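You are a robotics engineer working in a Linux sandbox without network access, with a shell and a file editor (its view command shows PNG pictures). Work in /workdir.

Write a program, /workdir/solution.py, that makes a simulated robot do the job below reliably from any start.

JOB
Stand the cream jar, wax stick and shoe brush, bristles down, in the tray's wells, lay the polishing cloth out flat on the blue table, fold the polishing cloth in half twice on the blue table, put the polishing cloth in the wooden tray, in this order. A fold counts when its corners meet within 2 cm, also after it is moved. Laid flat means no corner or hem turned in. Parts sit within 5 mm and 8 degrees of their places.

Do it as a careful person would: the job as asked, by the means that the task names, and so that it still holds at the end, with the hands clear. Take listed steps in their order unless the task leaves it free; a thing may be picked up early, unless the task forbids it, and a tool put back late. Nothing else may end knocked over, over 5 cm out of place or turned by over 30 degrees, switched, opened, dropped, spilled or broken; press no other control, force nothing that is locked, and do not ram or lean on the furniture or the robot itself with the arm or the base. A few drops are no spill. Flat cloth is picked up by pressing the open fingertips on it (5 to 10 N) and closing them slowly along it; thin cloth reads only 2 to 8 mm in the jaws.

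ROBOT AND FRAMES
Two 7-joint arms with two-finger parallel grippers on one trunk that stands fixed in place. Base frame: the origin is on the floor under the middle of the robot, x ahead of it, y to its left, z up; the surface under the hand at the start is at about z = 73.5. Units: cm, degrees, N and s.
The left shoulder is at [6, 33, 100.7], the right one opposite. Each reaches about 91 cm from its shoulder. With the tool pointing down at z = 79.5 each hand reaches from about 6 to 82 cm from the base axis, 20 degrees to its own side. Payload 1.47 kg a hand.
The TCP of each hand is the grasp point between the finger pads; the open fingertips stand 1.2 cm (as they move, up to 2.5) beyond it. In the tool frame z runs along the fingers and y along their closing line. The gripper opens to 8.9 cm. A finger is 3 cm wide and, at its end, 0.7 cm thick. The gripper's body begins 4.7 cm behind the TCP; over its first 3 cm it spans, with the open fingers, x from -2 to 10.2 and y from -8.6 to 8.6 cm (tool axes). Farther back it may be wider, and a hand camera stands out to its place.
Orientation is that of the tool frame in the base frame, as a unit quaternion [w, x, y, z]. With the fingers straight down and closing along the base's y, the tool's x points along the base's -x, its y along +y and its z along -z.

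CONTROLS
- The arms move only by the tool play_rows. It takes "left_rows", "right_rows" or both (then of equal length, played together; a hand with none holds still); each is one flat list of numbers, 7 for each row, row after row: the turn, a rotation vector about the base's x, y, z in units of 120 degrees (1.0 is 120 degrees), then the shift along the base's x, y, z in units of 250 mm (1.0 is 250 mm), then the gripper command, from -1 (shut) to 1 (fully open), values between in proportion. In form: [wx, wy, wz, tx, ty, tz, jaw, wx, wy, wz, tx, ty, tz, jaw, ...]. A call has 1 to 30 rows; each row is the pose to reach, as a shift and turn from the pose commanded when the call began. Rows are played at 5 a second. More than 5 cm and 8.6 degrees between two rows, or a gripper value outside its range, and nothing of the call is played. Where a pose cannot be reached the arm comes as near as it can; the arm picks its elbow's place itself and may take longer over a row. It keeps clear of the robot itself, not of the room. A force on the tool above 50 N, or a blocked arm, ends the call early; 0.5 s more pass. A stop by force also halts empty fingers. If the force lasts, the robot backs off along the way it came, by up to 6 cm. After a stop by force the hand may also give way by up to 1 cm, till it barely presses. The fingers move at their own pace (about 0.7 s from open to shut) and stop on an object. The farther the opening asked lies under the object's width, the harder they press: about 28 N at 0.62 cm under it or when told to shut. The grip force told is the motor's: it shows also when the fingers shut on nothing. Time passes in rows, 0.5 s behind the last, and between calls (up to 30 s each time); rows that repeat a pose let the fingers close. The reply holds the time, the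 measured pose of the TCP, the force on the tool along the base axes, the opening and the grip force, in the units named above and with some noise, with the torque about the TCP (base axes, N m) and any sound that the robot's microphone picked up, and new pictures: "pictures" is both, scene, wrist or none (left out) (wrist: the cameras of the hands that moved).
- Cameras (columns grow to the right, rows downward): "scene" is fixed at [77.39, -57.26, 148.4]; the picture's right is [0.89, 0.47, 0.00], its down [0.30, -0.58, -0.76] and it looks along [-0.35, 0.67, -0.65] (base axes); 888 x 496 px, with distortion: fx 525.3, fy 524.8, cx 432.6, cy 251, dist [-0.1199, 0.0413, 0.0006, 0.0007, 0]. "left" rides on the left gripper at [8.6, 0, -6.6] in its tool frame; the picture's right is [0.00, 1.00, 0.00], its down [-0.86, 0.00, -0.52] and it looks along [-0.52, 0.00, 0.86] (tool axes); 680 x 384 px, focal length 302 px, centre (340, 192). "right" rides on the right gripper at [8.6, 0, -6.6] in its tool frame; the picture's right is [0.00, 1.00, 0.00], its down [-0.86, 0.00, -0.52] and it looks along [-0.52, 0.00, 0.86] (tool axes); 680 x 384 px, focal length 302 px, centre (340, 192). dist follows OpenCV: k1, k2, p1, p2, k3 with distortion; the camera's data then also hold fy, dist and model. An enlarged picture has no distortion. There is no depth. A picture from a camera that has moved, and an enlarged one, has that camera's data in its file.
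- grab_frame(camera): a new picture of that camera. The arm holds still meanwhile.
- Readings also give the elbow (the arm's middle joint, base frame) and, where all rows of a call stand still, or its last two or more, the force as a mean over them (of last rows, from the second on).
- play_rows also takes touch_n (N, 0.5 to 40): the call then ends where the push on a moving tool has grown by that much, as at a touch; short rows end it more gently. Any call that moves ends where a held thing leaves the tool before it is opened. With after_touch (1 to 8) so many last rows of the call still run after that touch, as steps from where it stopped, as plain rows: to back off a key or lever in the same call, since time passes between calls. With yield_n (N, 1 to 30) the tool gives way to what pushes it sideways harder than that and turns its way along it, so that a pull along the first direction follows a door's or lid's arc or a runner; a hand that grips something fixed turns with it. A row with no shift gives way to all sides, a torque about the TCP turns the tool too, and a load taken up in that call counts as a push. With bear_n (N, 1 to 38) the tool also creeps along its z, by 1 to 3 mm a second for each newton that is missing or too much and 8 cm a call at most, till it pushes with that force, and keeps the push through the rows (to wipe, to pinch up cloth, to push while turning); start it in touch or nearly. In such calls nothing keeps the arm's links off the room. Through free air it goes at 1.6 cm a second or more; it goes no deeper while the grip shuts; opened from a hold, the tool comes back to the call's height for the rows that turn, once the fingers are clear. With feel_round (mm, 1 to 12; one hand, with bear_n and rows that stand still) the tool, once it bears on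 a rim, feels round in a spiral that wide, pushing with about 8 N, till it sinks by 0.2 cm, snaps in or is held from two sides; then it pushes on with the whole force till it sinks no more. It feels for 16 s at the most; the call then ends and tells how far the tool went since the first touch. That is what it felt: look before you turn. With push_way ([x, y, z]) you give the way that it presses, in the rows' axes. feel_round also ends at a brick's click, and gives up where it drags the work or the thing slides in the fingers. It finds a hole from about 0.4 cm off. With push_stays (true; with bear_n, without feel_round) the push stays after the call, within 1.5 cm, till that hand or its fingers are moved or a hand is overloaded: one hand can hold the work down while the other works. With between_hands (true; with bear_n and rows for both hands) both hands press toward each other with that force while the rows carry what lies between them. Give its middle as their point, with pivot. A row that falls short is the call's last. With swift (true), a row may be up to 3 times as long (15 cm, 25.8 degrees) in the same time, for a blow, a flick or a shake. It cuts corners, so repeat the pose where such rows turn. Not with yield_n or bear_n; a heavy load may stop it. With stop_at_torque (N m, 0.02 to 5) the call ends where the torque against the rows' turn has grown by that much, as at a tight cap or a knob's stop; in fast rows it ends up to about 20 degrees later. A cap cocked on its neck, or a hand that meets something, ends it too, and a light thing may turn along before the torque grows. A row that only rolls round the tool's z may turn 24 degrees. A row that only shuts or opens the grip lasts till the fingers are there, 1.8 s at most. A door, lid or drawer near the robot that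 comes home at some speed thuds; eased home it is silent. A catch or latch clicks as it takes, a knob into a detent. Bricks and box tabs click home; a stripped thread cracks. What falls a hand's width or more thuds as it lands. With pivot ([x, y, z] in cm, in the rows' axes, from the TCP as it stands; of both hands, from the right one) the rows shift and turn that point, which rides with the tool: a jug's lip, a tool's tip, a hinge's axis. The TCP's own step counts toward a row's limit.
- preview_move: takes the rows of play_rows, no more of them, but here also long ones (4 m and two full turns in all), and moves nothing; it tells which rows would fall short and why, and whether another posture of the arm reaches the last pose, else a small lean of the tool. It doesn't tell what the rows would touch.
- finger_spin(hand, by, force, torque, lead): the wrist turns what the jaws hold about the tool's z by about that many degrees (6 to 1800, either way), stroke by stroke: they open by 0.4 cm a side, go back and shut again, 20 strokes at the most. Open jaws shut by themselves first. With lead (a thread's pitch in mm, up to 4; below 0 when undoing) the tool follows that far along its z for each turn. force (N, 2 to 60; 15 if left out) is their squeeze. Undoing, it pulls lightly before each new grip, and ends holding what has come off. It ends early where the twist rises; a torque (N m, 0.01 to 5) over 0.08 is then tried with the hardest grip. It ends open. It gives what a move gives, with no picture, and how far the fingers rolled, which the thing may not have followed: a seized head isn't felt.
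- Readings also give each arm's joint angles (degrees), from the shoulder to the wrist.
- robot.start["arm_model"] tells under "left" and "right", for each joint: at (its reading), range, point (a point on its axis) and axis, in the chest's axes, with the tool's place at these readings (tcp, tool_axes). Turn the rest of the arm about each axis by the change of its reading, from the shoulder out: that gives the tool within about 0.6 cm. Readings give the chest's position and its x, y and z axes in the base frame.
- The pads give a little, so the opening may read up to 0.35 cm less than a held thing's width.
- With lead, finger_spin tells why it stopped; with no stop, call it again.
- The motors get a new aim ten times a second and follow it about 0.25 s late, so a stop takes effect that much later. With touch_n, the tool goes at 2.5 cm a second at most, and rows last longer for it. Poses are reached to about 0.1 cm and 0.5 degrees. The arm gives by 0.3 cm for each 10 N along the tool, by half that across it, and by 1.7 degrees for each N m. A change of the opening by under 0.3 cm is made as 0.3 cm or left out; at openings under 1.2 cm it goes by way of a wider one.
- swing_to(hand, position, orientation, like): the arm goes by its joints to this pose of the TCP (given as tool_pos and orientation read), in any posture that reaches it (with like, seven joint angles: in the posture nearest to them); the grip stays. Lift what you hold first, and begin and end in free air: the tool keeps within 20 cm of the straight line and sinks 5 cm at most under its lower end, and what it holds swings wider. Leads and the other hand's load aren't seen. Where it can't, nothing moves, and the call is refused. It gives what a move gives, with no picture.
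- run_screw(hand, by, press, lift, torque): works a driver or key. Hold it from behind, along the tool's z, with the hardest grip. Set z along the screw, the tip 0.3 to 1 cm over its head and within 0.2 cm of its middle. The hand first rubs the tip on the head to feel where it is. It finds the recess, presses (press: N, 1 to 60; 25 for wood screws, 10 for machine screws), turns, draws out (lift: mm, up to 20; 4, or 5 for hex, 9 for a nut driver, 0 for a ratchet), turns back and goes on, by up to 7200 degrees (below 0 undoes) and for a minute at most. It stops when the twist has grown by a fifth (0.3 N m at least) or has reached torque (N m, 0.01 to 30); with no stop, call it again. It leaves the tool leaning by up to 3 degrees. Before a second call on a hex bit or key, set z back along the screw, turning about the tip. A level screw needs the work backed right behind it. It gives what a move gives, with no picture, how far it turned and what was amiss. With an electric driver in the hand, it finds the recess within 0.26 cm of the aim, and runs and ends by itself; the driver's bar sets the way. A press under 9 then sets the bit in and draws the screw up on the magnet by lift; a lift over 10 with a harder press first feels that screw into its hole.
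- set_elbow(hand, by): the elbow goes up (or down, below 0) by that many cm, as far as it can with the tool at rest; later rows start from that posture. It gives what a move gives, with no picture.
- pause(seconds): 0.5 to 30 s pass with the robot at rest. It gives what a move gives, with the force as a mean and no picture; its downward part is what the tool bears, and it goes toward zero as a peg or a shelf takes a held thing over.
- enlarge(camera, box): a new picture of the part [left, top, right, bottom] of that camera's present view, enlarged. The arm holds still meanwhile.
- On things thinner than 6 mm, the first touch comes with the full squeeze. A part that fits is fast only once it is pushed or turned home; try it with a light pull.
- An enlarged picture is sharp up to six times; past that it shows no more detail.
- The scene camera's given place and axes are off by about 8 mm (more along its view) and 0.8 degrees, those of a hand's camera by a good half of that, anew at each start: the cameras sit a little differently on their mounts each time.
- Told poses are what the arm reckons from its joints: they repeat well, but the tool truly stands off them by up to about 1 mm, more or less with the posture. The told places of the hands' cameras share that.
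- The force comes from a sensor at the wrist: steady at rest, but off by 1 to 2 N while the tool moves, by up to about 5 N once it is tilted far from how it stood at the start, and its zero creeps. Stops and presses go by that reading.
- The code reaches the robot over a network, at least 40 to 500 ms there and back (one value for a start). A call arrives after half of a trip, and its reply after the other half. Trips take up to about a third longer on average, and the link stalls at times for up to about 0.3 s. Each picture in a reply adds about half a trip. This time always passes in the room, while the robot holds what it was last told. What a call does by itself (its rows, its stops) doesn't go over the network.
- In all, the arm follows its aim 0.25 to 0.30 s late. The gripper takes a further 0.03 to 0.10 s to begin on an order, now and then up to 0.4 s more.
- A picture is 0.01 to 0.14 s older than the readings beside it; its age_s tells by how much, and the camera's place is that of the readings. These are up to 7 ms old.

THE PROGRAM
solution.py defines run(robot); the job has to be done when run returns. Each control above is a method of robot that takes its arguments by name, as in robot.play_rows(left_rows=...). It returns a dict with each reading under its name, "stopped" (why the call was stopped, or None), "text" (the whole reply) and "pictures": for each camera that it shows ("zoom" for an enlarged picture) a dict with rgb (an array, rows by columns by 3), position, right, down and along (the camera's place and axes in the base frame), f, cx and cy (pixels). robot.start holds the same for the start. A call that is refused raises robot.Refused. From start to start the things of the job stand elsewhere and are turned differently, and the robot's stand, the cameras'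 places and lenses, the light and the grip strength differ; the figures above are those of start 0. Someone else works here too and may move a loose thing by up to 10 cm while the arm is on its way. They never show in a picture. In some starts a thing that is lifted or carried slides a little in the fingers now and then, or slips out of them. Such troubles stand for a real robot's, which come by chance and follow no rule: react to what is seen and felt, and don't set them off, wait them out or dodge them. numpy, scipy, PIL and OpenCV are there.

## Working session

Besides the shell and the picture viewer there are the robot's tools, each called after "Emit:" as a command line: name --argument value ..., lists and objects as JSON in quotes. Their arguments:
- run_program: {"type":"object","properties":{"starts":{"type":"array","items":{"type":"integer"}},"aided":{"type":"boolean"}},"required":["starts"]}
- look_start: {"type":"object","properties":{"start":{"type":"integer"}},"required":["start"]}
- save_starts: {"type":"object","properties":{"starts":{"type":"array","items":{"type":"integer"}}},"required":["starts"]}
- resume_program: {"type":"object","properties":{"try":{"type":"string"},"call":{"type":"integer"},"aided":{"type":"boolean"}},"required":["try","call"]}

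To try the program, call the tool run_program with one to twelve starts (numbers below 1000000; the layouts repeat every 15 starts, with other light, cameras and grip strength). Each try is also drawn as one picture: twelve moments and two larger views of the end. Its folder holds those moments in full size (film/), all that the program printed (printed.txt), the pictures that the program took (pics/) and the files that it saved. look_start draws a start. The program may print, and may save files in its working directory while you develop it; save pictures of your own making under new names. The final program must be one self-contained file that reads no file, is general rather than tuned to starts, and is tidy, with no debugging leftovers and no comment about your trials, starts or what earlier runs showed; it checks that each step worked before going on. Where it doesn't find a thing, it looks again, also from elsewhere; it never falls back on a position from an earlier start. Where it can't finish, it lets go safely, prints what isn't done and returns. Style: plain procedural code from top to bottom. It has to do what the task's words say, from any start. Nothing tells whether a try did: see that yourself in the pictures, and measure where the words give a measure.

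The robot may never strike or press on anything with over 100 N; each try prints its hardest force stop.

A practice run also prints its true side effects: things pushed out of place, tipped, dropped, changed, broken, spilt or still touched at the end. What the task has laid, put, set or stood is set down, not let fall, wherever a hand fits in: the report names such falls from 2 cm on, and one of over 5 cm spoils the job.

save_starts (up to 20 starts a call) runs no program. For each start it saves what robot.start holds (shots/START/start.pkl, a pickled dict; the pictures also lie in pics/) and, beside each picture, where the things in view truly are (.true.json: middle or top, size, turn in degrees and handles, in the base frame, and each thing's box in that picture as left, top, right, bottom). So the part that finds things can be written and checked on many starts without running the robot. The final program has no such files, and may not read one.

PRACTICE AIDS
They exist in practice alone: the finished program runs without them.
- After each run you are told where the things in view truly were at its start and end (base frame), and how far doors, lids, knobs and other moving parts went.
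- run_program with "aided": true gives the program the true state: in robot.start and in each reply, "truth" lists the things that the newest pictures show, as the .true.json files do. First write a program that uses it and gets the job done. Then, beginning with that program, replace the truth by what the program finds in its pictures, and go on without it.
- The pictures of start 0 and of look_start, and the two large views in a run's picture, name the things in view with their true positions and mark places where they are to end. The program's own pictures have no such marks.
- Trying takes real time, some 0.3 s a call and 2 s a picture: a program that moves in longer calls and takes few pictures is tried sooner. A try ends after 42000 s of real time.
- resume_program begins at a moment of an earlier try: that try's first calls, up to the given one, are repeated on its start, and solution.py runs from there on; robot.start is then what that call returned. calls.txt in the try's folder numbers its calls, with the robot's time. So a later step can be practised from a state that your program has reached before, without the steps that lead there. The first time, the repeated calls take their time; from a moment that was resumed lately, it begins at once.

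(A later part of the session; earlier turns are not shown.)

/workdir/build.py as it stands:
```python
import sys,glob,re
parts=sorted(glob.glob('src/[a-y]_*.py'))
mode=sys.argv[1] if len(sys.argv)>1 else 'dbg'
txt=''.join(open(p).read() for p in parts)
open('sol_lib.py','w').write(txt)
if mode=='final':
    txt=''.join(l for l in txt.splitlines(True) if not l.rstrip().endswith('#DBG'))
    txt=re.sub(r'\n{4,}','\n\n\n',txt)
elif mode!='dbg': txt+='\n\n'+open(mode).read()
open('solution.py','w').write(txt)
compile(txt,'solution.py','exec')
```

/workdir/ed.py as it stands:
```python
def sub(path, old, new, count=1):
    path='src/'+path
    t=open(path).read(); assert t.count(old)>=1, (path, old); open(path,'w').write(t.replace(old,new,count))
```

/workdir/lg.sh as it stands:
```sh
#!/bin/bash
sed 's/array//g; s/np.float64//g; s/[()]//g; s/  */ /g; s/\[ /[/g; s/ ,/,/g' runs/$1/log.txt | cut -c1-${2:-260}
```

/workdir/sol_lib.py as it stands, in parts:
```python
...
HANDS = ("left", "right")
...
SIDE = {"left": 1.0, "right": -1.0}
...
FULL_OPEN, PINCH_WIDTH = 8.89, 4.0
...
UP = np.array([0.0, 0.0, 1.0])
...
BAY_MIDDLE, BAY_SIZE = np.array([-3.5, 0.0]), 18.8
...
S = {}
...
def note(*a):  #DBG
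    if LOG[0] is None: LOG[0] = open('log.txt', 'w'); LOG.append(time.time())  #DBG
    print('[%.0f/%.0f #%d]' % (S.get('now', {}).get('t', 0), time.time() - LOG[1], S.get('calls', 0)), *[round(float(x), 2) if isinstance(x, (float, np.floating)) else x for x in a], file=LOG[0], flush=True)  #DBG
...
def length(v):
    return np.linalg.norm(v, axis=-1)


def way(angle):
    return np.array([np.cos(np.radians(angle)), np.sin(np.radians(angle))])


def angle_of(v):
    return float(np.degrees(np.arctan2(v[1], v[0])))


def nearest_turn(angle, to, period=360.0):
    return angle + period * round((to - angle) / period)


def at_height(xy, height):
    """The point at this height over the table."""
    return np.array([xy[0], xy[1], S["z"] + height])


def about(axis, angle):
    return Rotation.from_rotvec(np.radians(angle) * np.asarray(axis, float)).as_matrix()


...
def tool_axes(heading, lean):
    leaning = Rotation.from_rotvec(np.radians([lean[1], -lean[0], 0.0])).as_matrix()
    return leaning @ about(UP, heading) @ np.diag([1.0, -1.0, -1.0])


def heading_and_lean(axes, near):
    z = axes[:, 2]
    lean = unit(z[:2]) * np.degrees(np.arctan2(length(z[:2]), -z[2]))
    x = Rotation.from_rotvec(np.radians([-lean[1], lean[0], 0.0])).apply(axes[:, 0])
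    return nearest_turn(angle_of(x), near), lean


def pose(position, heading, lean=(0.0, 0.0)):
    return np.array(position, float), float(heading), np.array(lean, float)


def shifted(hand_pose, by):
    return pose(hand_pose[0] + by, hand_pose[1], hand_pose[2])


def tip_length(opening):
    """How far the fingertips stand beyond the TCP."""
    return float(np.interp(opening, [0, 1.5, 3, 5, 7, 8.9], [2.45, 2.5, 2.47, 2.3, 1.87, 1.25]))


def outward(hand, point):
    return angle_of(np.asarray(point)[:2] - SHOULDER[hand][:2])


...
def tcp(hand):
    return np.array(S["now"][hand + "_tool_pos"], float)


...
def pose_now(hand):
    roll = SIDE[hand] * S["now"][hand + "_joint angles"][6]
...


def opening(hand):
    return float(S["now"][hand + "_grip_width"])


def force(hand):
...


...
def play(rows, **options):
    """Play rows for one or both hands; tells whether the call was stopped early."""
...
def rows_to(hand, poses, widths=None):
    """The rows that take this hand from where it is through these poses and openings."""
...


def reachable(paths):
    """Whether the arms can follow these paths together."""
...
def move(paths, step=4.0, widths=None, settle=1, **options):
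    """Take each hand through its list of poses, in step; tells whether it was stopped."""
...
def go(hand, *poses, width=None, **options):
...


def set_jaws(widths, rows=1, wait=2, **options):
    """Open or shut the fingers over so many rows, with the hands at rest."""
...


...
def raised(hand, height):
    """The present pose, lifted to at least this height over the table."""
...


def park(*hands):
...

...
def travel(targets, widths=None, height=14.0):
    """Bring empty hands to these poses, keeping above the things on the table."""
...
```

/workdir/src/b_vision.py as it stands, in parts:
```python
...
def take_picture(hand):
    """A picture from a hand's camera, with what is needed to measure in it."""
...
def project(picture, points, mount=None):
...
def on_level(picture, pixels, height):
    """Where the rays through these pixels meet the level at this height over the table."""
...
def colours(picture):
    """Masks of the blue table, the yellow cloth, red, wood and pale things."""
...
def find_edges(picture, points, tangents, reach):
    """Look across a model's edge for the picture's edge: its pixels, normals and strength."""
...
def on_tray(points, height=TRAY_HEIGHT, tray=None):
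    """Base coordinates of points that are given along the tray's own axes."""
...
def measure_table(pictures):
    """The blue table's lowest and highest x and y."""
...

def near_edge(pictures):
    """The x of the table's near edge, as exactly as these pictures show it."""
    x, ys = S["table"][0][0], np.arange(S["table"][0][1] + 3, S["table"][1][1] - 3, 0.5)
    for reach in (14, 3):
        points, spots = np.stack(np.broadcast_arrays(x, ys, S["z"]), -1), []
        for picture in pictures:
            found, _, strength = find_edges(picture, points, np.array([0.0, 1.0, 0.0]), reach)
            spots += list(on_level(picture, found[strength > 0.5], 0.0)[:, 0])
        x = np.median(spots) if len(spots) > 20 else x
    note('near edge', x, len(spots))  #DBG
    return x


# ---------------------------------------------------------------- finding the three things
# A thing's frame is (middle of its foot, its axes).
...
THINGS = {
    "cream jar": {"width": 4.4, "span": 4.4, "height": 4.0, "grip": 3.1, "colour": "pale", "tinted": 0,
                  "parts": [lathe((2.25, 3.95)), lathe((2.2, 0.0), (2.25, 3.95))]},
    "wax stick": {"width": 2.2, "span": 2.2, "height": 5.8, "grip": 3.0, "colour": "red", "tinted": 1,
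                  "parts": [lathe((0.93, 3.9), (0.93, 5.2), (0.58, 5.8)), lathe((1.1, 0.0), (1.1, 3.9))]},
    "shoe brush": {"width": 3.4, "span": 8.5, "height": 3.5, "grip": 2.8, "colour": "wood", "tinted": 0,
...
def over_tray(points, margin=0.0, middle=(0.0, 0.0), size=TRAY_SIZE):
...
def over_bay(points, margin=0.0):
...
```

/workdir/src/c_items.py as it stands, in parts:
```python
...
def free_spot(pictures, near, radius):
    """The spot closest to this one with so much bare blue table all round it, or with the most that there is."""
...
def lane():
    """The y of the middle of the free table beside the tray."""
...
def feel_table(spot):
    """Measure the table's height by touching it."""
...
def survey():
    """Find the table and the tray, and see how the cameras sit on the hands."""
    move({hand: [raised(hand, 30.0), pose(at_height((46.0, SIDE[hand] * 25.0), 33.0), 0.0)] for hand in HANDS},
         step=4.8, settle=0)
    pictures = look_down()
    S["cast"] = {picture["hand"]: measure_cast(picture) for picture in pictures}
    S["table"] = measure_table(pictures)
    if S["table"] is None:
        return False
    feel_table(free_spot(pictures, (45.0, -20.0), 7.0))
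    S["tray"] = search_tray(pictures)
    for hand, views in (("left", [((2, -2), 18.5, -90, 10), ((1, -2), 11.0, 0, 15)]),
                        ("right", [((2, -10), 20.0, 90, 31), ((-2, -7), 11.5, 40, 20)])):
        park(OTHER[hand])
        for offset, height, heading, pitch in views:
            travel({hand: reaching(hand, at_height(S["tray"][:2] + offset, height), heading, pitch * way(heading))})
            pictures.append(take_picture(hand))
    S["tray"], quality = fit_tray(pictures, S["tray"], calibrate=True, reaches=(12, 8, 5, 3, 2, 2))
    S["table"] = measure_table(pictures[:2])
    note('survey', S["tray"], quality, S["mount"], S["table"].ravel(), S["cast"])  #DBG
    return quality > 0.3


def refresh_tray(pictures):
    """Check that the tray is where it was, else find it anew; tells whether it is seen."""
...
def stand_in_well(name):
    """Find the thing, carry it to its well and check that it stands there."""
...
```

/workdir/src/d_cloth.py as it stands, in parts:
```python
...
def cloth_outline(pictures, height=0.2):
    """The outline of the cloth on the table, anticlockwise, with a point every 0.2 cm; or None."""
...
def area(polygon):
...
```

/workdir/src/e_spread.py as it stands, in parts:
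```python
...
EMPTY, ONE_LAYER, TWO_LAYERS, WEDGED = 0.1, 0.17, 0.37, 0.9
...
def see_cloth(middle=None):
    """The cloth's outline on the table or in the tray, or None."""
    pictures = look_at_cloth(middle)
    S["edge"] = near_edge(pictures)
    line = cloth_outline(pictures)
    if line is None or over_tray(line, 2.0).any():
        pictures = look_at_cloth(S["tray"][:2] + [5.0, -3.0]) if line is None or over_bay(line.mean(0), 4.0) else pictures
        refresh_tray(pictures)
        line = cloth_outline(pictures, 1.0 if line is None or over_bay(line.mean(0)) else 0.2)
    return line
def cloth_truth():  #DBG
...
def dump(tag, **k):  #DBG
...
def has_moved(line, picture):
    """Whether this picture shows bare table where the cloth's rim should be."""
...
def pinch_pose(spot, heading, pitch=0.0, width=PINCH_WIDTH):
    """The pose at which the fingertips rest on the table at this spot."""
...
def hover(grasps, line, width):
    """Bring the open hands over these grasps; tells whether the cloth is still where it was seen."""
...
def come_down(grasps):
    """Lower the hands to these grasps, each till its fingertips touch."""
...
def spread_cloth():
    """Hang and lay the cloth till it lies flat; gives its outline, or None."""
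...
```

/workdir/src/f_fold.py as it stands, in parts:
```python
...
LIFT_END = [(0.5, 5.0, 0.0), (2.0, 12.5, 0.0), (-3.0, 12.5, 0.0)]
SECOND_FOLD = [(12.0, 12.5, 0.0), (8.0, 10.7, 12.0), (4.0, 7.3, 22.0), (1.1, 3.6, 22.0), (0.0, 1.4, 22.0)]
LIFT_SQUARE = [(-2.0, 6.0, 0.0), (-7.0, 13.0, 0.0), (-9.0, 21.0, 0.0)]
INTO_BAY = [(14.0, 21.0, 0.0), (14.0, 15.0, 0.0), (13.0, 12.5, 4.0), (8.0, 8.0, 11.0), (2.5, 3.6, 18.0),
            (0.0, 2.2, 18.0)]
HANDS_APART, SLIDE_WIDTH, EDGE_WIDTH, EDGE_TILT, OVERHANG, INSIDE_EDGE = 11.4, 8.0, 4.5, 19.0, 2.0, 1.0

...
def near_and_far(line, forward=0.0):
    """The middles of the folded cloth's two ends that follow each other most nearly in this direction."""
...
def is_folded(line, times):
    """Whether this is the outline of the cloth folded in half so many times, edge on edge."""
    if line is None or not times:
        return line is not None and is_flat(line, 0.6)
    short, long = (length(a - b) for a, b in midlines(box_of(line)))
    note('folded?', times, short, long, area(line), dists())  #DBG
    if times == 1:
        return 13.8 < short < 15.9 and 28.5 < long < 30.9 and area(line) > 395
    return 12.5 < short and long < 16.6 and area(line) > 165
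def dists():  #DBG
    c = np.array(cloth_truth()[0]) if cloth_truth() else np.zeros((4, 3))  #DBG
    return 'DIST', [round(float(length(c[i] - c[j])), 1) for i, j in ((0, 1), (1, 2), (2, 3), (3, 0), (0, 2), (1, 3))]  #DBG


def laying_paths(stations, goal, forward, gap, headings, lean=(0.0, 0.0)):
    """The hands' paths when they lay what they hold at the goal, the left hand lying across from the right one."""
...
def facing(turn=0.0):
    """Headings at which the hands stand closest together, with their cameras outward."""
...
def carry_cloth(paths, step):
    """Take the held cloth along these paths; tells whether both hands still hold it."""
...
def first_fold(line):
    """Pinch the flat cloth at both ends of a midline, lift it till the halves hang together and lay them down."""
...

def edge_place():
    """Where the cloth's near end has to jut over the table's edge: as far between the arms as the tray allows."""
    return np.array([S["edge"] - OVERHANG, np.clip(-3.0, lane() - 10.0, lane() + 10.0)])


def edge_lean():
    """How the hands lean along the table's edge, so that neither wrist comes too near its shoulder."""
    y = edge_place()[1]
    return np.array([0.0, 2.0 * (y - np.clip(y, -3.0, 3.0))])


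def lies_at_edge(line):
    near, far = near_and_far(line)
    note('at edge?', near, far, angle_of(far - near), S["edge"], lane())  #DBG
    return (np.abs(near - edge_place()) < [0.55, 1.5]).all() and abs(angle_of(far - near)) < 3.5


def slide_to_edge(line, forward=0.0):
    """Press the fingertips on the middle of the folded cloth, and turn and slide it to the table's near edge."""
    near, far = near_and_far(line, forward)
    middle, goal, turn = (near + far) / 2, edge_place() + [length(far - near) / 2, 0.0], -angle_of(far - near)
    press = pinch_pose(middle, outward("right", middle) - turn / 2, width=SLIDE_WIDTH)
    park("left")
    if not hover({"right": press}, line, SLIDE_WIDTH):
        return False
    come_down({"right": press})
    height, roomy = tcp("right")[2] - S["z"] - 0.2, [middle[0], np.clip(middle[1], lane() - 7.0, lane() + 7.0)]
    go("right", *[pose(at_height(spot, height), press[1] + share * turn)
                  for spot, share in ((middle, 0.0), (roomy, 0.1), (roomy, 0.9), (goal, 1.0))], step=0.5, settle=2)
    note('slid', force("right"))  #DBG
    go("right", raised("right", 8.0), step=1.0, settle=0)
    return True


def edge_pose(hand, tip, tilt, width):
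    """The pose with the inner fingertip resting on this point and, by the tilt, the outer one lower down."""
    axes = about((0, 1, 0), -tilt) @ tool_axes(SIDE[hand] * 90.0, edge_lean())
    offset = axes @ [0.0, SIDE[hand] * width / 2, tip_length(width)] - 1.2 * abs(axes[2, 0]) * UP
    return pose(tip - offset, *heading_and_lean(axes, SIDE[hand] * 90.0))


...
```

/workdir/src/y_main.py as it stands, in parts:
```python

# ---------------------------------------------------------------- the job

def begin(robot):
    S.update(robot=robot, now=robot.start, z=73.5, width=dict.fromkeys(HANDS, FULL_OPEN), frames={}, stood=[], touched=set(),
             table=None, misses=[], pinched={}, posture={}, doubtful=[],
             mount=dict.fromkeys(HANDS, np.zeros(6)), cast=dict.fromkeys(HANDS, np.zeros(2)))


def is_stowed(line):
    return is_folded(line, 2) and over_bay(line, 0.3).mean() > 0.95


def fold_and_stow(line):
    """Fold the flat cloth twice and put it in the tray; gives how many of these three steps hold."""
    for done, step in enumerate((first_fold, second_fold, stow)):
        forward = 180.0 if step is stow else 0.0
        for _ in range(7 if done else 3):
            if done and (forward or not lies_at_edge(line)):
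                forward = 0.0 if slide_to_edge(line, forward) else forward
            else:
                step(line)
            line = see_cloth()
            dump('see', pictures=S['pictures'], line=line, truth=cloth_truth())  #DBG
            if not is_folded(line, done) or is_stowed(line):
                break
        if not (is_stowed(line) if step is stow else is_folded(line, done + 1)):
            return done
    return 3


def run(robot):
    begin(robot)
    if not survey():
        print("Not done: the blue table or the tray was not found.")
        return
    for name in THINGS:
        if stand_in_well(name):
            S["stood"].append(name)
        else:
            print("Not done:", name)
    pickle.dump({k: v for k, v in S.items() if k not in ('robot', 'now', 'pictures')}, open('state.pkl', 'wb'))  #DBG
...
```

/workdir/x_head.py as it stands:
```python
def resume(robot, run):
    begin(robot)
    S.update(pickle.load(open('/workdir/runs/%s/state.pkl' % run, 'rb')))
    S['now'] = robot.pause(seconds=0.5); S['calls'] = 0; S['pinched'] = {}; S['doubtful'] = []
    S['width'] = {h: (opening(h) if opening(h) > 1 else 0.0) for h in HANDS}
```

```bash
cd /workdir && cp -r src old/src070 && cat > /tmp/e1.py <<'EOF'
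import sys; sys.path.insert(0,'/workdir')
from ed import sub
s=open('src/b_vision.py').read()
a=s.index('def near_edge(pictures):'); b=s.index('# ---------------------------------------------------------------- finding the three things')
s=s[:a]+'''def edge_near(picture, x, ys):
    """The x of the edge that runs along these ys near this x, at the height of the table."""
    for reach in (18, 5):
        points = np.stack(np.broadcast_arrays(x, ys, S["z"]), -1)
        found, _, strength = find_edges(picture, points, np.array([0.0, 1.0, 0.0]), reach)
        spots = on_level(picture, found[strength > 0.5], 0.0)
        x = np.median(spots[:, 0]) if len(spots) > len(ys) / 4 else x
    note('edge', x, len(spots), len(ys))  #DBG
    return x


'''+s[b:]
open('src/b_vision.py','w').write(s)
sub('d_cloth.py' if 'S["edge"] = near_edge' in open('src/d_cloth.py').read() else 'e_spread.py','    S["edge"] = near_edge(pictures)\n','')
sub('c_items.py','''    feel_table(free_spot(pictures, (45.0, -20.0), 7.0))
''','''    feel_table(free_spot(pictures, (45.0, -20.0), 7.0))
    travel({"right": pose(at_height((S["table"][0][0] + 0.5, -12.0), 14.0), -90.0)})
    over_edge = take_picture("right")
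''')
sub('c_items.py','''    S["table"] = measure_table(pictures[:2])
''','''    S["table"] = measure_table(pictures[:2])
    S["edge"] = edge_near(over_edge, S["table"][0][0], np.arange(-20.0, 5.0, 0.5))
''')
s=open('src/f_fold.py').read()
a=s.index('def edge_place():')
s=s[:a]+'''def edge_place():
    """Where the cloth's near end is seen to jut over the table's edge: as far between the arms as the tray allows."""
    return np.array([S["edge"] - OVERHANG - 0.5, np.clip(-3.0, lane() - 11.8, lane() + 11.8)])


LEAN = [1.0]  #DBG
def edge_lean():
    """How the hands lean along the table's edge, so that neither wrist comes too near its shoulder."""
    y = edge_place()[1]
    return np.array([0.0, LEAN[0] * (y - np.clip(y, -3.0, 3.0))])  #DBG
    return np.array([0.0, y - np.clip(y, -3.0, 3.0)])


def slide_to_edge(line, forward, nudge=None):
    """Press the fingertips on the middle of the folded cloth, and turn and slide it to the table's near edge.

    With a nudge it goes just so far along x.  Tells whether the cloth was there to be slid.
    """
    near, far = near_and_far(line, forward)
    middle, goal, turn = (near + far) / 2, edge_place() + [length(far - near) / 2, 0.0], -angle_of(far - near)
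    goal[0] = goal[0] if nudge is None else middle[0] + nudge
    press = pinch_pose(middle, outward("right", middle) - turn / 2, width=SLIDE_WIDTH)
    park("left")
    if not hover({"right": press}, line, SLIDE_WIDTH):
        return False
    come_down({"right": press})
    height = tcp("right")[2] - S["z"] - 0.2
    roomy = [middle[0], np.clip(middle[1], lane() - 7.0, lane() + 7.0)] if abs(turn) > 10 else middle
    go("right", *[pose(at_height(spot, height), press[1] + share * turn)
                  for spot, share in ((middle, 0.0), (roomy, 0.1), (roomy, 0.9), (goal, 1.0))], step=0.5, settle=2)
    note('slid', force("right"), nudge, turn)  #DBG
    go("right", raised("right", 8.0), step=1.0, settle=0)
    return True


def look_at_end(line):
    """Bring the hands over the cloth's jutting end; gives the point of that end under each, or None."""
    near, far = near_and_far(line)
    note('at edge?', near, far, angle_of(far - near), S["edge"], lane())  #DBG
    if (np.abs(near - edge_place()) > [0.9, 1.5]).any() or abs(angle_of(far - near)) > 3.5:
        return None
    ys = {hand: near[1] + SIDE[hand] * HANDS_APART / 2 for hand in HANDS}
    travel({hand: edge_pose(hand, at_height((S["edge"] + 2.5, y), 5.0), 0.0, EDGE_WIDTH) for hand, y in ys.items()},
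           dict.fromkeys(HANDS, EDGE_WIDTH), height=10.0)
    pictures = {hand: take_picture(hand) for hand in HANDS}
    dump('end', pictures=list(pictures.values()), line=line, truth=cloth_truth())  #DBG
    if has_moved(line, pictures["left"]):
        return None
    return {hand: np.array([edge_near(pictures[hand], near[0] + 0.5, y + np.arange(-1.5, 1.5, 0.1)), y])
            for hand, y in ys.items()}


def bring_to_edge(line, times, forward=0.0):
    """Slide the folded cloth till its end juts rightly over the edge; gives its outline and that end, or None."""
    for attempt in range(6):
        ends = None if forward else look_at_end(line)
        nudge = ends and S["edge"] - OVERHANG - np.mean([end[0] for end in ends.values()])
        note('ends', ends, nudge)  #DBG
        if ends and abs(nudge) < 0.2 + 0.05 * attempt:
            return line, ends
        forward = 0.0 if slide_to_edge(line, forward, nudge) else forward
        line = see_cloth()
        if not is_folded(line, times):
            break
    return None


def edge_pose(hand, tip, tilt, width):
    """The pose with the inner fingertip resting on this point and, by the tilt, the outer one lower down."""
    axes = about((0, 1, 0), -tilt) @ tool_axes(SIDE[hand] * 90.0, edge_lean())
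    offset = axes @ [0.0, SIDE[hand] * width / 2, tip_length(width)] - 1.2 * abs(axes[2, 0]) * UP
    return pose(tip - offset, *heading_and_lean(axes, SIDE[hand] * 90.0))


def roll_jaws(tips, stages):
    """Take each hand's jaws through its stages of tilt and opening, with the inner fingertip at rest."""
    rows = {}
    for hand, own in stages.items():
        steps = np.vstack([np.linspace(a, b, 6)[1:] for a, b in zip(own, own[1:])] + [own[-1]] * 2)
        rows[hand] = rows_to(hand, [edge_pose(hand, tips[hand], *step) for step in steps], steps[:, 1])
        S["width"][hand] = own[-1][1]
    play(rows)


def take_at_edge(ends, least, most):
    """Pin the cloth inside the table's edge and roll its jutting end up into the jaws.

    Tells whether both jaws then read as they should with all layers in them; else it lets go.
    """
    tips = {hand: at_height((max(x + BITE, S["edge"] + 0.7), y), 0.0) for hand, (x, y) in ends.items()}
    grasps = {hand: edge_pose(hand, tips[hand], EDGE_TILT, EDGE_WIDTH) for hand in HANDS}
    if not move({hand: [shifted(own, 4.0 * UP)] for hand, own in grasps.items()}, step=1.0, settle=0):
        come_down(grasps)
    note('arms', *[(S['now'][h + '_joint angles'], S['now'][h + '_elbow']) for h in HANDS])  #DBG
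    if all(length(tcp(hand) - own[0]) < 1.4 for hand, own in grasps.items()):
        tips = {hand: at_height(tips[hand], tcp(hand)[2] - grasps[hand][0][2]) for hand in HANDS}
        roll_jaws(tips, {hand: [(EDGE_TILT, EDGE_WIDTH), (EDGE_TILT, tip[0] - ends[hand][0]),
                                (0.0, tip[0] - S["edge"] + 0.3), (0.0, 0.0)] for hand, tip in tips.items()})
        note('closed', *[(opening(h), force(h)) for h in grasps])  #DBG
        move({hand: [shifted(pose_now(hand), 1.5 * UP)] for hand in HANDS}, step=0.5, settle=2)
        note('lifted', *[(opening(h), force(h)) for h in grasps])  #DBG
        dump('bit', pictures=[take_picture(h) for h in HANDS], truth=cloth_truth(), tips=tips)  #DBG
        if all(least[hand] <= opening(hand) < most for hand in HANDS):
            return True
        roll_jaws(tips, dict.fromkeys(HANDS, [(0.0, 0.0), (0.0, 0.0), (0.0, EDGE_WIDTH)]))
    move({hand: [pose(at_height(tcp(hand), 9.0), SIDE[hand] * 90.0)] for hand in HANDS}, step=1.0, settle=0)
    return False


def end_paths(stations, goal, forward=0.0):
    """The paths of the hands that hold an end of the folded cloth."""
    return laying_paths(stations, goal, forward, HANDS_APART, facing(nearest_turn(forward, 0.0, 180.0)), edge_lean())


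def far_end():
    """The middle of the held strip's far end, as it lies on the table; or None."""
    pictures = [take_picture(hand) for hand in HANDS]
    line = cloth_outline(pictures, 0.3)
    dump('far', pictures=pictures, line=line, truth=cloth_truth())  #DBG
    if line is None or not 12.0 < line[:, 0].max() - tcp("left")[0] < 20.0:
        return None
    short = line[:, 0].max() - line[:, 0]
    y = np.percentile(line[(short > 2.0) & (short < 6.0), 1], [25, 75]).mean()
    end = line[(short < 3.0) & (np.abs(line[:, 1] - y) < 6.0), 0]
    note('far end', np.median(end), y, cloth_truth())  #DBG
    return np.array([np.median(end), y]) if len(end) else None


def second_fold(line, ends):
    """Lift the strip's near end, see where its far end then lies and lay the one on the other."""
    near, far = near_and_far(line)
    held = sum(ends.values()) / 2 + [BITE, 0.0]
    if not (take_at_edge(ends, {"left": ONE_LAYER, "right": 0.22}, TWO_LAYERS)
            and carry_cloth(end_paths(LIFT_END, held), 1.5)):
        return
    end = far_end()
    end = held + [19.0, 0.0] if end is None else end
    lying = angle_of(end - held)
    goal, forward = end - BITE * way(lying), lying + angle_of(far - near)
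    if carry_cloth(end_paths(SECOND_FOLD, goal, forward), 1.2):
        set_jaws(dict.fromkeys(HANDS, 2.5), wait=1)
        for station, gap, step in (((-4.0, 1.1, 0.0), 0.0, 0.6), ((-4.0, 7.0, 0.0), 0.0, 2.0), ((0.0, 12.0, 0.0), 10.0, 3.0)):
            move(laying_paths([station], goal, forward, HANDS_APART + gap, facing(forward)), step=step, settle=0)


def into_bay(stations):
    return end_paths(stations, on_tray(BAY_MIDDLE + [-4.8, 0.0])[:2], S["tray"][2] + 180.0)


def stow(ends):
    """Take the folded cloth by its open end, see where the tray is and lay the cloth in its bay."""
    if not (take_at_edge(ends, {"left": 0.375, "right": 0.3}, 0.75)
            and carry_cloth(end_paths(LIFT_SQUARE, sum(ends.values()) / 2 + [BITE, 0.0]), 2.0)
            and carry_cloth(into_bay(INTO_BAY[:1]), 2.0)):
        return
    pictures = [take_picture(hand) for hand in HANDS]
    dump('hang', pictures=pictures)  #DBG
    for picture in pictures:
        picture["clear"] &= ~ndimage.binary_dilation(colours(picture)["cloth"], iterations=6)
    refresh_tray(pictures)
    if carry_cloth(into_bay(INTO_BAY), 1.5):
        set_jaws(dict.fromkeys(HANDS, 2.5), wait=1)
        move(into_bay([(-0.5, 1.9, 0.0)]), step=0.6, widths=dict.fromkeys(HANDS, EDGE_WIDTH))
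        move(into_bay([(-0.5, 8.0, 0.0)]), step=1.0, settle=0)
'''
s=s.replace("OVERHANG, INSIDE_EDGE = 11.4, 8.0, 4.5, 19.0, 2.0, 1.0","OVERHANG, BITE = 11.4, 8.0, 4.5, 19.0, 1.35, 2.35")
s=s.replace('''    note('folded?', times, short, long, area(line), dists())  #DBG
''','''    note('folded?', times, short, long, area(line), dists()); zooms(line)  #DBG
''')
s=s.replace('''def dists():  #DBG
''','''def zooms(line):  #DBG
    if S.get('zoomed') == S['calls']: return  #DBG
    Z = []  #DBG
    for p in S['pictures']:  #DBG
        u = project(p, np.c_[line, np.full(len(line), S['z'] + 0.5)]); a, b = np.maximum(u.min(0) - 12, 0), np.minimum(u.max(0) + 12, [679, 383])  #DBG
        try: Z.append(S['robot'].enlarge(camera=p['hand'], box=[int(v) for v in (*a, *b)])['pictures']['zoom'])  #DBG
        except S['robot'].Refused: pass  #DBG
    S['zoomed'] = S['calls']; dump('see', pictures=S['pictures'], line=line, truth=cloth_truth(), zooms=[dict(z) for z in Z])  #DBG
def dists():  #DBG
''')
open('src/f_fold.py','w').write(s)
open('src/y_main.py','w').write('''

# ---------------------------------------------------------------- the job

STEPS = [f"stand the {name} in its well" for name in THINGS] + [
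    "lay the cloth out flat", "fold the cloth in half twice", "put the cloth in the tray"]


def begin(robot):
    S.update(robot=robot, now=robot.start, z=73.5, width=dict.fromkeys(HANDS, FULL_OPEN), table=None, done=0,
             frames={}, stood=[], touched=set(), misses=[], pinched={}, posture={}, doubtful=[],
             mount=dict.fromkeys(HANDS, np.zeros(6)), cast=dict.fromkeys(HANDS, np.zeros(2)))


def fold_twice(line):
    """Fold the flat cloth in half twice; gives its outline if that worked, else None."""
    for _ in range(3):
        first_fold(line)
        line = see_cloth()
        if not is_folded(line, 0):
            break
    at_edge = is_folded(line, 1) and bring_to_edge(line, 1)
    if not at_edge:
        return None
    second_fold(*at_edge)
    line = see_cloth()
    return line if is_folded(line, 2) else None


def put_in_tray(line):
    """Turn the folded cloth's open end to the table's edge and stow it; tells whether it lies folded in the bay."""
    for forward in (180.0, 0.0, 0.0):
        at_edge = bring_to_edge(line, 2, forward)
        if not at_edge:
            break
        stow(at_edge[1])
        line = see_cloth()
        if not is_folded(line, 2):
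            break
        if over_tray(line.mean(0)):
            return over_bay(line, 0.3).mean() > 0.95
    return False


def do_steps():
    """Do the steps in their order, counting those that hold; a cloth that goes wrong is laid out anew."""
    for name in THINGS:
        if not stand_in_well(name):
            return
        S["stood"].append(name)
        S["done"] += 1
    pickle.dump({k: v for k, v in S.items() if k not in ('robot', 'now', 'pictures')}, open('state.pkl', 'wb'))  #DBG
    for _ in range(4):
        note('ROUND')  #DBG
        S["done"] = len(THINGS)
        line = spread_cloth()
        if line is None:
            return
        S["done"] += 1
        line = fold_twice(line)
        if line is not None:
            S["done"] += 1
            if put_in_tray(line):
                S["done"] += 1
                return


def run(robot):
    begin(robot)
    if survey():
        do_steps()
    park(*HANDS)
    print('t', S['now']['t'])  #DBG
    for step in STEPS[S["done"]:]:
        print("Not done:", step)
''')
EOF
python3 /tmp/e1.py && python3 build.py && grep -n "INSIDE_EDGE\|near_edge\|lies_at_edge" src/*.py; cat > x1.py <<'EOF'
exec(open('/workdir/x_head.py').read())
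def run(robot):
    resume(robot, '062_start18'); S['edge'] = 34.0
    line = see_cloth(); is_folded(line, 1)
    LEAN[0] = 0.0
    line, ends = bring_to_edge(line, 1)
    for k in (0.0, 0.5, 1.0, 1.5):
        LEAN[0] = k
        tips = {hand: at_height((max(x + BITE, S["edge"] + 0.7), y), 0.0) for hand, (x, y) in ends.items()}
        P = {h: [edge_pose(h, tips[h] + z * UP, t, w) for z, t, w in ((4, 19, 4.5), (0, 19, 4.5), (0, 19, 2.3), (0, 0, 1.3), (1.5, 0, 0))] for h in HANDS}
        ok = reachable(P); note('PROBE', k, ok)
        if ok: break
    second_fold(line, ends)
    line = see_cloth()
    if is_folded(line, 2): print(put_in_tray(line))
EOF
python3 - <<'EOF'
s=open('/workdir/x1.py').read().replace("exec(open('/workdir/x_head.py').read())\n",open('/workdir/x_head.py').read()+'\n')
open('/workdir/x1.py','w').write(s)
EOF
python3 build.py x1.py; sed -n 200,207p runs/062_start18/calls.txt | cut -c1-150
```

```text
200 455.8 s play_rows
201 458.0 s play_rows
202 462.5 s play_rows
203 462.8 s grab_frame
204 463.4 s grab_frame
205 468.1 s play_rows
206 468.3 s grab_frame
207 471.3 s play_rows
```

Emit:
resume_program --try "062_start18" --call 204 --aided true

```text
start 18: the program ran to its end; ended at 654 s after 102 calls; force stops 0; side effects: none; picture: runs/071_start18/film.png
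truly, at the start (base frame, cm): shoe brush middle [75.7, -3.3, 75.2], turned -40.0 degrees; cream jar middle [71.9, -20.2, 75.5], turned 167.0 degrees; wax stick middle [52.4, -11.0, 76.4], turned 103.0 degrees; polishing cloth middle [67.2, -18.1, 75.4], its own corners [[65.7, -7.0, 73.6], [68.6, -16.3, 73.6], [76.6, -29.5, 74.0], [58.5, -17.2, 73.7]], 29% lying open; blue table top [59.0, -9.5, 73.5], turned 0.0 degrees; wooden tray top [48.5, 10.0, 74.1], turned -90.0 degrees; ninth strap end middle [58.6, -48.8, 82.3], turned to 125.0 degrees (shut 0.0, open 125.0); first strap end middle [62.2, -48.3, 82.2], turned to 125.0 degrees (shut 0.0, open 125.0); second strap end middle [64.5, -48.3, 82.2], turned to 125.0 degrees (shut 0.0, open 125.0); eighth strap end middle [58.6, -55.2, 82.3], turned to 125.0 degrees (shut 0.0, open 125.0); third strap end middle [67.0, -48.7, 82.2], turned to 125.0 degrees (shut 0.0, open 125.0); seventh strap end middle [62.9, -55.6, 82.2], turned to 125.0 degrees (shut 0.0, open 125.0); moulded upper middle [61.2, -52.1, 78.1], turned 0.0 degrees; sixth strap end middle [65.4, -55.2, 82.2], turned to 125.0 degrees (shut 0.0, open 125.0); fourth strap end middle [68.9, -51.2, 82.2], turned to 125.0 degrees (shut 0.0, open 125.0); fifth strap end middle [67.5, -53.8, 82.2], turned to 125.0 degrees (shut 0.0, open 125.0)
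truly, at the end (base frame, cm): shoe brush middle [61.7, 14.7, 75.8], turned -90.0 degrees; cream jar middle [61.8, 7.1, 76.1], turned -119.0 degrees; wax stick middle [61.8, 2.1, 77.0], turned 14.0 degrees; polishing cloth middle [49.5, 9.6, 74.7], its own corners [[42.2, 17.1, 74.3], [53.6, 10.5, 74.5], [42.2, 16.5, 74.8], [42.1, 17.4, 74.7]], 26% lying open; blue table top [59.0, -9.5, 73.5], turned 0.0 degrees; wooden tray top [48.5, 10.0, 74.1], turned -90.0 degrees; small punch middle [44.2, 30.0, 76.5], turned -90.0 degrees; medium punch middle [48.6, 30.0, 76.5], turned -90.0 degrees; small punch middle [39.8, 30.0, 76.5], turned -90.0 degrees; small punch middle [50.8, 34.0, 76.5], turned -90.0 degrees; medium punch middle [46.4, 34.0, 76.5], turned -90.0 degrees; small punch middle [35.4, 30.0, 76.5], turned -90.0 degrees; large punch middle [42.0, 34.0, 76.5], turned -90.0 degrees; medium punch middle [37.6, 34.0, 76.5], turned -90.0 degrees; wooden tray middle [52.0, 10.0, 74.8], turned -90.0 degrees; punch rack middle [42.0, 32.0, 74.6], turned -90.0 degrees
truly, parts that move: ninth strap end turns from 0 (shut) to 125 (open) degrees: 125 at the start, 125 to 125 on the way, 125 at the end; first strap end turns from 0 (shut) to 125 (open) degrees: 125 at the start, 125 to 125 on the way, 125 at the end; second strap end turns from 0 (shut) to 125 (open) degrees: 125 at the start, 125 to 125 on the way, 125 at the end; eighth strap end turns from 0 (shut) to 125 (open) degrees: 125 at the start, 125 to 125 on the way, 125 at the end; third strap end turns from 0 (shut) to 125 (open) degrees: 125 at the start, 125 to 125 on the way, 125 at the end; seventh strap end turns from 0 (shut) to 125 (open) degrees: 125 at the start, 125 to 125 on the way, 125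 at the end; sixth strap end turns from 0 (shut) to 125 (open) degrees: 125 at the start, 125 to 125 on the way, 125 at the end; fourth strap end turns from 0 (shut) to 125 (open) degrees: 125 at the start, 125 to 125 on the way, 125 at the end
True
```

```bash
cd /workdir; ./lg.sh 071_start18 230; ls runs/071_start18 runs/071_start18/pics | tr '\n' ' ' | cut -c1-1800
```

```text
[466/0 #3] LOOK [[61.6, -18.0, 73.6], [33.0, -18.4, 73.4], [32.5, -18.3, 73.3], [61.5, -18.3, 74.1]], 0.5, 74.5
[466/0 #3] folded? 1 15.15 30.11 434.25 'DIST', [28.6, 0.5, 29.0, 0.6, 29.1, 28.5]
[466/1 #3] at edge? [31.84 -10.99] [61.95 -10.77] 0.42 34.0 -20.77
[466/1 #3] ends None None
[475/7 #6] bare 0.0
[480/15 #8] touched [0.07, -0.02, 0.28], 1.4
[483/24 #9] slid [-0.5 -1.7 4.6] None -0.42
[489/34 #13] LOOK [[61.7, -16.5, 73.6], [33.2, -16.5, 73.4], [32.7, -16.3, 73.4], [61.6, -16.8, 74.2]], 0.5, 74.6
[489/34 #13] tray [51.69 9.96 0.33] 0.73
[489/34 #13] folded? 1 15.18 30.18 441.26 'DIST', [28.5, 0.5, 28.9, 0.7, 29.0, 28.4]
[489/36 #13] at edge? [32.1 -9.11] [62.28 -9.11] 0.0 34.0 -20.76
[495/40 #16] bare 0.0
[495/40 #16] edge 32.49 30 30
[495/40 #16] edge 32.65 29 30
[495/40 #16] ends {'left': [32.49, -3.41], 'right': [32.65, -14.81]} 0.08
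[495/41 #16] PROBE 0.0 True
[507/57 #20] touched [-0., -0.01, 0.14], 0.9 [0.01, -0., 0.18], 0.8
[507/57 #20] arms [105.0, 24.2, -43.6, 141.9, -3.9, 12.0, 159.0], [5.49, 17.09, 125.89] [-57.2, -15.8, 91.6, 168.1, -44.1, -6.4, 171.2], [6.0, -23.31, 128.9]
[511/78 #21] closed 0.29, [-1., -0.9, 5.5] 0.26, [0.9, -0.5, 17.7]
[513/91 #22] lifted 0.29, [0.2, -0.7, 0.1] 0.26, [0.3, 1.4, 0.3]
[518/124 #25] snap carried [[54.0, -17.0, 73.6], [37.9, -16.4, 86.1], [37.9, -15.9, 87.6], [53.8, -17.4, 74.1]], 0.31, 87.8 [37.96, -3.44, 88.55], 0.29 [37.96, -14.84, 88.46], 0.26
[518/124 #25] 'DIST', [20.4, 1.6, 20.9, 0.7, 21.4, 19.9]
[518/130 #27] far end 54.2 -9.78 [[54.0, -17.0, 73.6], [37.9, -16.4, 86.1], [37.9, -15.9, 87.6], [53.8, -17.4, 74.1]], 0.31, 87.8
[524/167 #28] snap carried [[54.1, -17.0, 73.6], [51.5, -16.9, 75.0], [52.1, -16.5, 76.3], [53.9, -17.2, 74.3]], 0.27, 76.5 [52.92, -4.01, 77.13], 0.29 [52.48, -15.42, 77.14], 0.26
[524/167 #28] 'DIST', [3.0, 1.5, 2.8, 0.8, 3.4, 2.5]
[536/187 #33] unwind left [78.3, 7.4, -28.5, 106.4, -26.2, 49.7, 64.8] [16.3, -9.3, 0.1, 124.3, -14.9, 35.8, 26.1]
[538/189 #35] LOOK [[54.1, -17.0, 73.6], [52.5, -16.8, 74.4], [54.2, -16.4, 74.3], [54.0, -17.3, 74.0]], 0.26, 75.4
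[538/189 #35] tray [51.7 9.97 0.41] 0.76
[538/189 #35] folded? 2 15.49 15.61 227.06 'DIST', [1.8, 1.7, 1.0, 0.5, 0.9, 1.6]
[538/191 #35] ends None None
[549/196 #38] bare 0.0
[555/209 #40] touched [0.07, 0.07, 0.47], 1.6
[566/283 #42] slid [1.3 -1.2 7. ] None -179.35
[572/293 #44] unwind right [28.0, -36.4, -26.7, 146.5, -26.9, 38.2, 18.5] [-23.0, -11.8, 37.2, 124.7, -1.1, 34.5, 16.4]
[574/296 #46] LOOK [[32.3, -2.0, 73.1], [33.8, -2.1, 74.2], [32.1, -2.5, 73.8], [32.3, -1.6, 73.5]], 0.25, 75.5
[574/296 #46] tray [51.7 9.96 0.31] 0.74
[574/296 #46] folded? 2 15.3 15.8 233.4 'DIST', [1.9, 1.8, 1.0, 0.6, 0.9, 1.7]
[574/298 #46] at edge? [31. -9.25] [46.8 -9.25] 0.0 34.0 -20.76
[574/298 #46] ends None None
[584/305 #49] bare 0.0
[589/314 #51] touched [0.02, -0.04, 0.45], 1.9
[592/324 #52] slid [-1.8 -0.6 5.9] None -0.0
[598/334 #56] LOOK [[33.2, -1.7, 73.6], [34.8, -1.8, 74.3], [33.1, -2.1, 74.2], [33.3, -1.3, 73.9]], 0.27, 75.5
[598/334 #56] tray [51.68 9.98 0.32] 0.72
[598/334 #56] folded? 2 15.5 15.6 232.62 'DIST', [1.7, 1.7, 0.9, 0.5, 0.7, 1.6]
[598/335 #56] at edge? [32.1 -8.75] [47.7 -8.75] 0.0 34.0 -20.75
[605/340 #59] bare 0.0
[605/340 #59] edge 32.91 30 30
[605/340 #59] edge 32.83 27 30
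[605/340 #59] ends {'left': [32.91, -3.05], 'right': [32.83, -14.45]} -0.22
[615/366 #63] touched [0.05, -0.04, 0.35], 1.5 [0.05, 0.03, 0.38], 1.6
[615/366 #63] arms [97.2, 21.3, -38.7, 141.9, -18.0, 12.2, 168.9], [7.39, 18.19, 126.5] [-54.2, -14.6, 91.5, 168.4, -32.9, -4.7, 162.3], [5.89, -23.82, 129.01]
[620/398 #64] closed 0.45, [-1.6, 0.3, 4.4] 0.35, [-1.9, 0.3, 6.2]
[621/413 #65] lifted 0.38, [-0.3, 0.5, -0.3] 0.35, [0.2, 0.3, 0.1]
[626/447 #68] snap carried [[44.2, -1.7, 95.3], [44.0, -7.9, 84.1], [44.4, -2.1, 95.8], [44.3, -1.3, 95.6]], 0.12, 95.9 [44.2, -3.05, 97. ], 0.38 [44.13, -14.49, 96.99], 0.35
[626/447 #68] 'DIST', [12.8, 13.1, 0.8, 0.5, 0.7, 13.3]
[630/474 #69] snap carried [[57.3, 17.0, 95.2], [57.5, 10.9, 84.1], [57.4, 16.6, 95.8], [57.4, 17.4, 95.5]], 0.12, 95.8 [57.31, 15.66, 96.92], 0.38 [57.42, 4.4, 96.93], 0.35
[630/474 #69] 'DIST', [12.7, 13.0, 0.9, 0.5, 0.7, 13.1]
[630/482 #71] tray [51.91 10.03 1.26] 0.51
[630/484 #71] search_tray 0.48 [51.75 10. 0. ]
[630/484 #71] tray anew [51.94 10.03 1.27] 0.52
[638/535 #72] snap carried [[43.3, 16.8, 76.4], [53.6, 10.4, 74.5], [43.3, 16.4, 77.0], [43.3, 17.2, 76.7]], 0.24, 78.1 [42.84, 15.54, 78.03], 0.38 [43.05, 4.07, 78.06], 0.35
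[638/535 #72] 'DIST', [12.3, 12.2, 0.9, 0.5, 0.7, 12.5]
[648/556 #78] LOOK [[42.2, 17.1, 74.3], [53.6, 10.5, 74.5], [42.2, 16.5, 74.8], [42.1, 17.4, 74.7]], 0.26, 78.1
[652/560 #81] LOOK [[42.2, 17.1, 74.3], [53.6, 10.5, 74.5], [42.2, 16.5, 74.8], [42.1, 17.4, 74.7]], 0.26, 78.1
[652/560 #81] tray [51.93 10.03 0.45] 0.81
[652/560 #81] folded? 2 15.31 15.5 221.87 'DIST', [13.2, 12.9, 0.9, 0.5, 0.8, 13.4]
runs/071_start18: calls.txt d003_see.pkl d013_see.pkl d016_end.pkl d024_bit.pkl d027_far.pkl d035_see.pkl d046_see.pkl d056_see.pkl d059_end.pkl d067_bit.pkl d071_hang.pkl d081_see.pkl film film.png log.txt pics printed.txt solution.py  runs/071_start18/pics: 246_right.json 246_right.png 249_left.json 249_left.png 250_right.json 250_right.png 251_zoom.json 251_zoom.png 252_zoom.json 252_zoom.png 255_right.json 255_right.png 262_left.json 262_left.png 263_right.json 263_right.png 264_zoom.json 264_zoom.png 265_zoom.json 265_zoom.png 267_left.json 267_left.png 268_right.json 268_right.png 276_left.json 276_left.png 277_right.json 277_right.png 280_scene.json 280_scene.png 281_left.json 281_left.png 282_right.json 282_right.png 284_scene.json 284_scene.png 291_left.json 291_left.png 292_right.json 292_right.png 293_zoom.json 293_zoom.png 294_zoom.json 294_zoom.png 297_right.json 297_right.png 306_left.json 306_left.png 307_right.json 307_right.png 308_zoom.json 308_zoom.png 309_zoom.json 309_zoom.png 313_right.json 313_right.png 319_left.json 319_left.png 320_right.json 320_right.png 321_zoom.json 321_zoom.png 322_zoom.json 322_zoom.png 324_left.json 324_left.png 325_right.json 325_right.png 333_left.json 333_left.png 334_right.json 334_right.png 336_scene.json 336_scene.png 338_scene.json 338_scene.png 339_left.json 339_left.png 340_right.json 340_right.png 342_scene.json 342_scene.png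 347_left.json 347_left.png 348_right.json 348_right.png 350_left.json 350_left.png 351_right.json 351_right.png 352_zoom.json 352_zoom.png 353_zoom.json 353_zoom.png 
```

```bash
cd /workdir && grep -h "INHAND\|DIST\|closed\|jut" runs/063_start18/log.txt runs/064_start18/log.txt runs/066_start18/log.txt | sed 's/array//g' | cut -c1-150; sed -n '/^def resume/,$p' runs/063_start18/solution.py | sed -n '/^def inhand/,$p' | head -70; ls runs/063_start18 runs/064_start18
```

```text
[466/0 #3] ('DIST', [28.6, 0.5, 29.0, 0.6, 29.1, 28.5])
[478/21 #7] INHAND 0 7.68 7.68 [-3.59 -1.52  1.04] [-4.09 -1.42  0.94]
[481/34 #8] INHAND 1 7.07 7.07 [-3.86 -1.34  1.2 ] [-3.96 -1.44  1.3 ]
[485/52 #9] INHAND 2 5.47 5.44 [-2.6  -1.12  1.64] [-2.9  -1.42  1.84]
[488/65 #10] INHAND 3 2.82 2.85 [-0.79 -0.88  2.05] [-1.49 -1.58  2.05]
[491/87 #11] INHAND 4 0.64 0.9 [ 0.17 -0.72  1.96] [-0.53 -1.42  2.46]
[491/87 #11] closed (0.64, ([0.1, 0. , 0.7])) (0.9, ([-0.1, -0.1,  0.6]))
[494/107 #12] INHAND a0 0.64 0.9 [ 0.17 -0.74  2.02] [-0.53 -1.34  2.52]
[507/156 #18] ('DIST', [28.1, 1.2, 28.6, 0.9, 29.1, 27.5])
[523/198 #22] closed (0.61, ([0.7, 0.1, 2.4])) (0.58, ([0.3, 0.5, 3.2]))
[526/220 #23] INHAND a1 0.61 0.38 [-0.72 -1.16 -1.92] [-1.32 -1.06 -1.42]
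[539/268 #29] ('DIST', [25.2, 1.2, 25.6, 1.2, 26.3, 24.5])
[554/306 #33] closed (0.35, ([0.2, 0.1, 0. ])) (0.29, ([ 0. , -0.4,  3.5]))
[557/325 #34] INHAND a2 0.35 0.29 [-2.6  -1.5  -1.71]
[466/0 #3] ('DIST', [28.6, 0.5, 29.0, 0.6, 29.1, 28.5])
[483/34 #9] INHAND 0 2.62 2.62 [-0.9  -1.64 -0.14] [-1.3  -1.64 -0.04]
[486/51 #10] INHAND 1 2.18 2.18 [-1.01 -1.58 -0.03] [-1.01 -1.58  0.27]
[490/72 #11] INHAND 2 1.82 1.95 [-0.8  -1.59  0.5 ] [-0.7  -1.69  0.7 ]
[493/93 #12] INHAND 3 1.25 1.22 [ 0.16 -1.32  0.41] [-0.54 -1.62  0.61]
[496/112 #13] INHAND 4 1.15 1.02 [ 0.12 -1.28  0.84] [-0.48 -1.68  0.64]
[496/112 #13] closed (1.15, ([-3.9,  2.2, 14. ])) (1.02, ([-2.9, -0.5, 11.6]))
[499/125 #14] INHAND a0 1.15 1.02 [ 0.07 -1.02  0.56] [-0.43 -1.62  0.66]
[513/157 #20] ('DIST', [29.0, 0.5, 29.3, 0.7, 29.5, 28.8])
[539/203 #30] ('DIST', [28.5, 0.5, 28.7, 0.6, 28.9, 28.3])
[566/300 #36] closed (0.38, ([-12.5,   3.8,  10.4])) (0.29, ([-2.4, -1.7,  3.9]))
[568/317 #37] INHAND a1 0.35 0.29 [-3.25 -0.5  -2.4 ] [-0.15 -1.9   0.1 ]
[582/352 #43] ('DIST', [28.6, 0.4, 28.5, 0.7, 28.6, 28.5])
[608/454 #49] closed (0.19, ([-1.5,  0.1,  3.7])) (0.29, ([-1.1, -0.6,  3.2]))
[611/470 #50] INHAND a2 0.19 0.29 [-0.08 -1.38 -0.28]
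[487/30 #14] jut left 2.29 3.36
[487/30 #14] jut right 1.99 2.97
[488/40 #15] INHAND 0 4.29 4.16 [-0.25 -1.72 -1.25] [-0.75 -1.62 -1.35]
[491/51 #16] INHAND 1 3.07 2.69 [-0.36 -1.62 -1.35] [-0.86 -1.52 -1.35]
def inhand(tag):
    snap(tag); c = np.array(cloth_truth()[0])
    note('INHAND', tag, opening('left'), opening('right'), *[c[i] - tcp(h) - 2.45 * axes_now(h)[:, 2] for i in range(4) for h in HANDS if length(c[i] - tcp(h)) < 6])

def trial(line, stages, shots=False, tag=''):
    near, _ = near_and_far(line); y = near[1]
    first = {h: edge_pose2(h, y, *stages[0]) for h in HANDS}
    hover({h: edge_pose2(h, y, -2.0, -2.0, 0.0, stages[0][3]) for h in HANDS}, line, stages[0][3])
    move({h: [shifted(p, 2.5 * UP), p] for h, p in first.items()}, step=0.5, touch_n=6.0)
    note('arms', *[(S['now'][h + '_joint angles'], tcp(h) - first[h][0]) for h in HANDS])
    if shots:
        for i in range(len(stages) - 1):
            roll2(y, stages[i:i + 2]); edgeshot('right', tag + str(i)); inhand(str(i))
    else:
        roll2(y, stages)
    note('closed', *[(opening(h), force(h)) for h in HANDS])
    move({hand: [shifted(pose_now(hand), [1.0, 0, 2.5])] for hand in HANDS}, step=0.5, settle=2)
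    inhand(tag); edgeshot('right', tag + 'r'); edgeshot('left', tag + 'l')
    move({h: [edge_pose2(h, y, 1.5, 0.6, 0.0, 0.0)] for h in HANDS}, step=0.5)
    set_jaws(dict.fromkeys(HANDS, 2.5), wait=1)
    move({h: [edge_pose2(h, y, -4.0, 0.8, 0.0, 2.5), edge_pose2(h, y, -2.0, 8.0, 0.0, 2.5)] for h in HANDS}, step=0.7, settle=0)
def edge_lean():
    y = edge_place()[1]
    return np.array([0.0, 1.3 * (y - np.clip(y, -3.0, 3.0))])
A = [(-2.4, -1.9, 19.0, 8.0), (-1.4, -1.8, 19.0, 7.7), (-0.4, -1.0, 14.0, 7.2), (-0.3, 0.1, 8.0, 5.5), (0.7, 0.45, 5.0, 3.0), (1.0, 0.4, 0.0, 0.0)]
def run(robot):
    resume(robot, '062_start18')
    for k in range(3):
        line = to_edge()
        trial(line, A, k == 0, 'a%d' % k)
    see_cloth()
runs/063_start18:
calls.txt
cu_007_a00_7.68_0_f-1.png
cu_008_a01_7.07_0_f-0.png
cu_009_a02_5.44_0_f0.png
cu_010_a03_2.85_0_f-0.png
cu_011_a04_0.90_12_f1.png
cu_012_a0l_0.64_5_f0.png
cu_012_a0r_0.90_11_f0.png
cu_023_a1l_0.61_4_f0.png
cu_023_a1r_0.38_28_f0.png
cu_034_a2l_0.35_28_f0.png
cu_034_a2r_0.29_28_f0.png
film
film.png
log.txt
pics
printed.txt
solution.py

runs/064_start18:
calls.txt
cu_009_a00_2.62_0_f3.png
cu_010_a01_2.18_0_f3.png
cu_011_a02_1.95_0_f6.png
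cu_012_a03_1.22_12_f9.png
cu_013_a04_1.02_28_f12.png
cu_014_a0l_1.15_28_f0.png
cu_014_a0r_1.02_27_f1.png
cu_037_a1l_0.35_28_f-0.png
cu_037_a1r_0.29_5_f1.png
cu_050_a2l_0.19_28_f-0.png
cu_050_a2r_0.29_5_f0.png
film
film.png
log.txt
pics
printed.txt
solution.py
```

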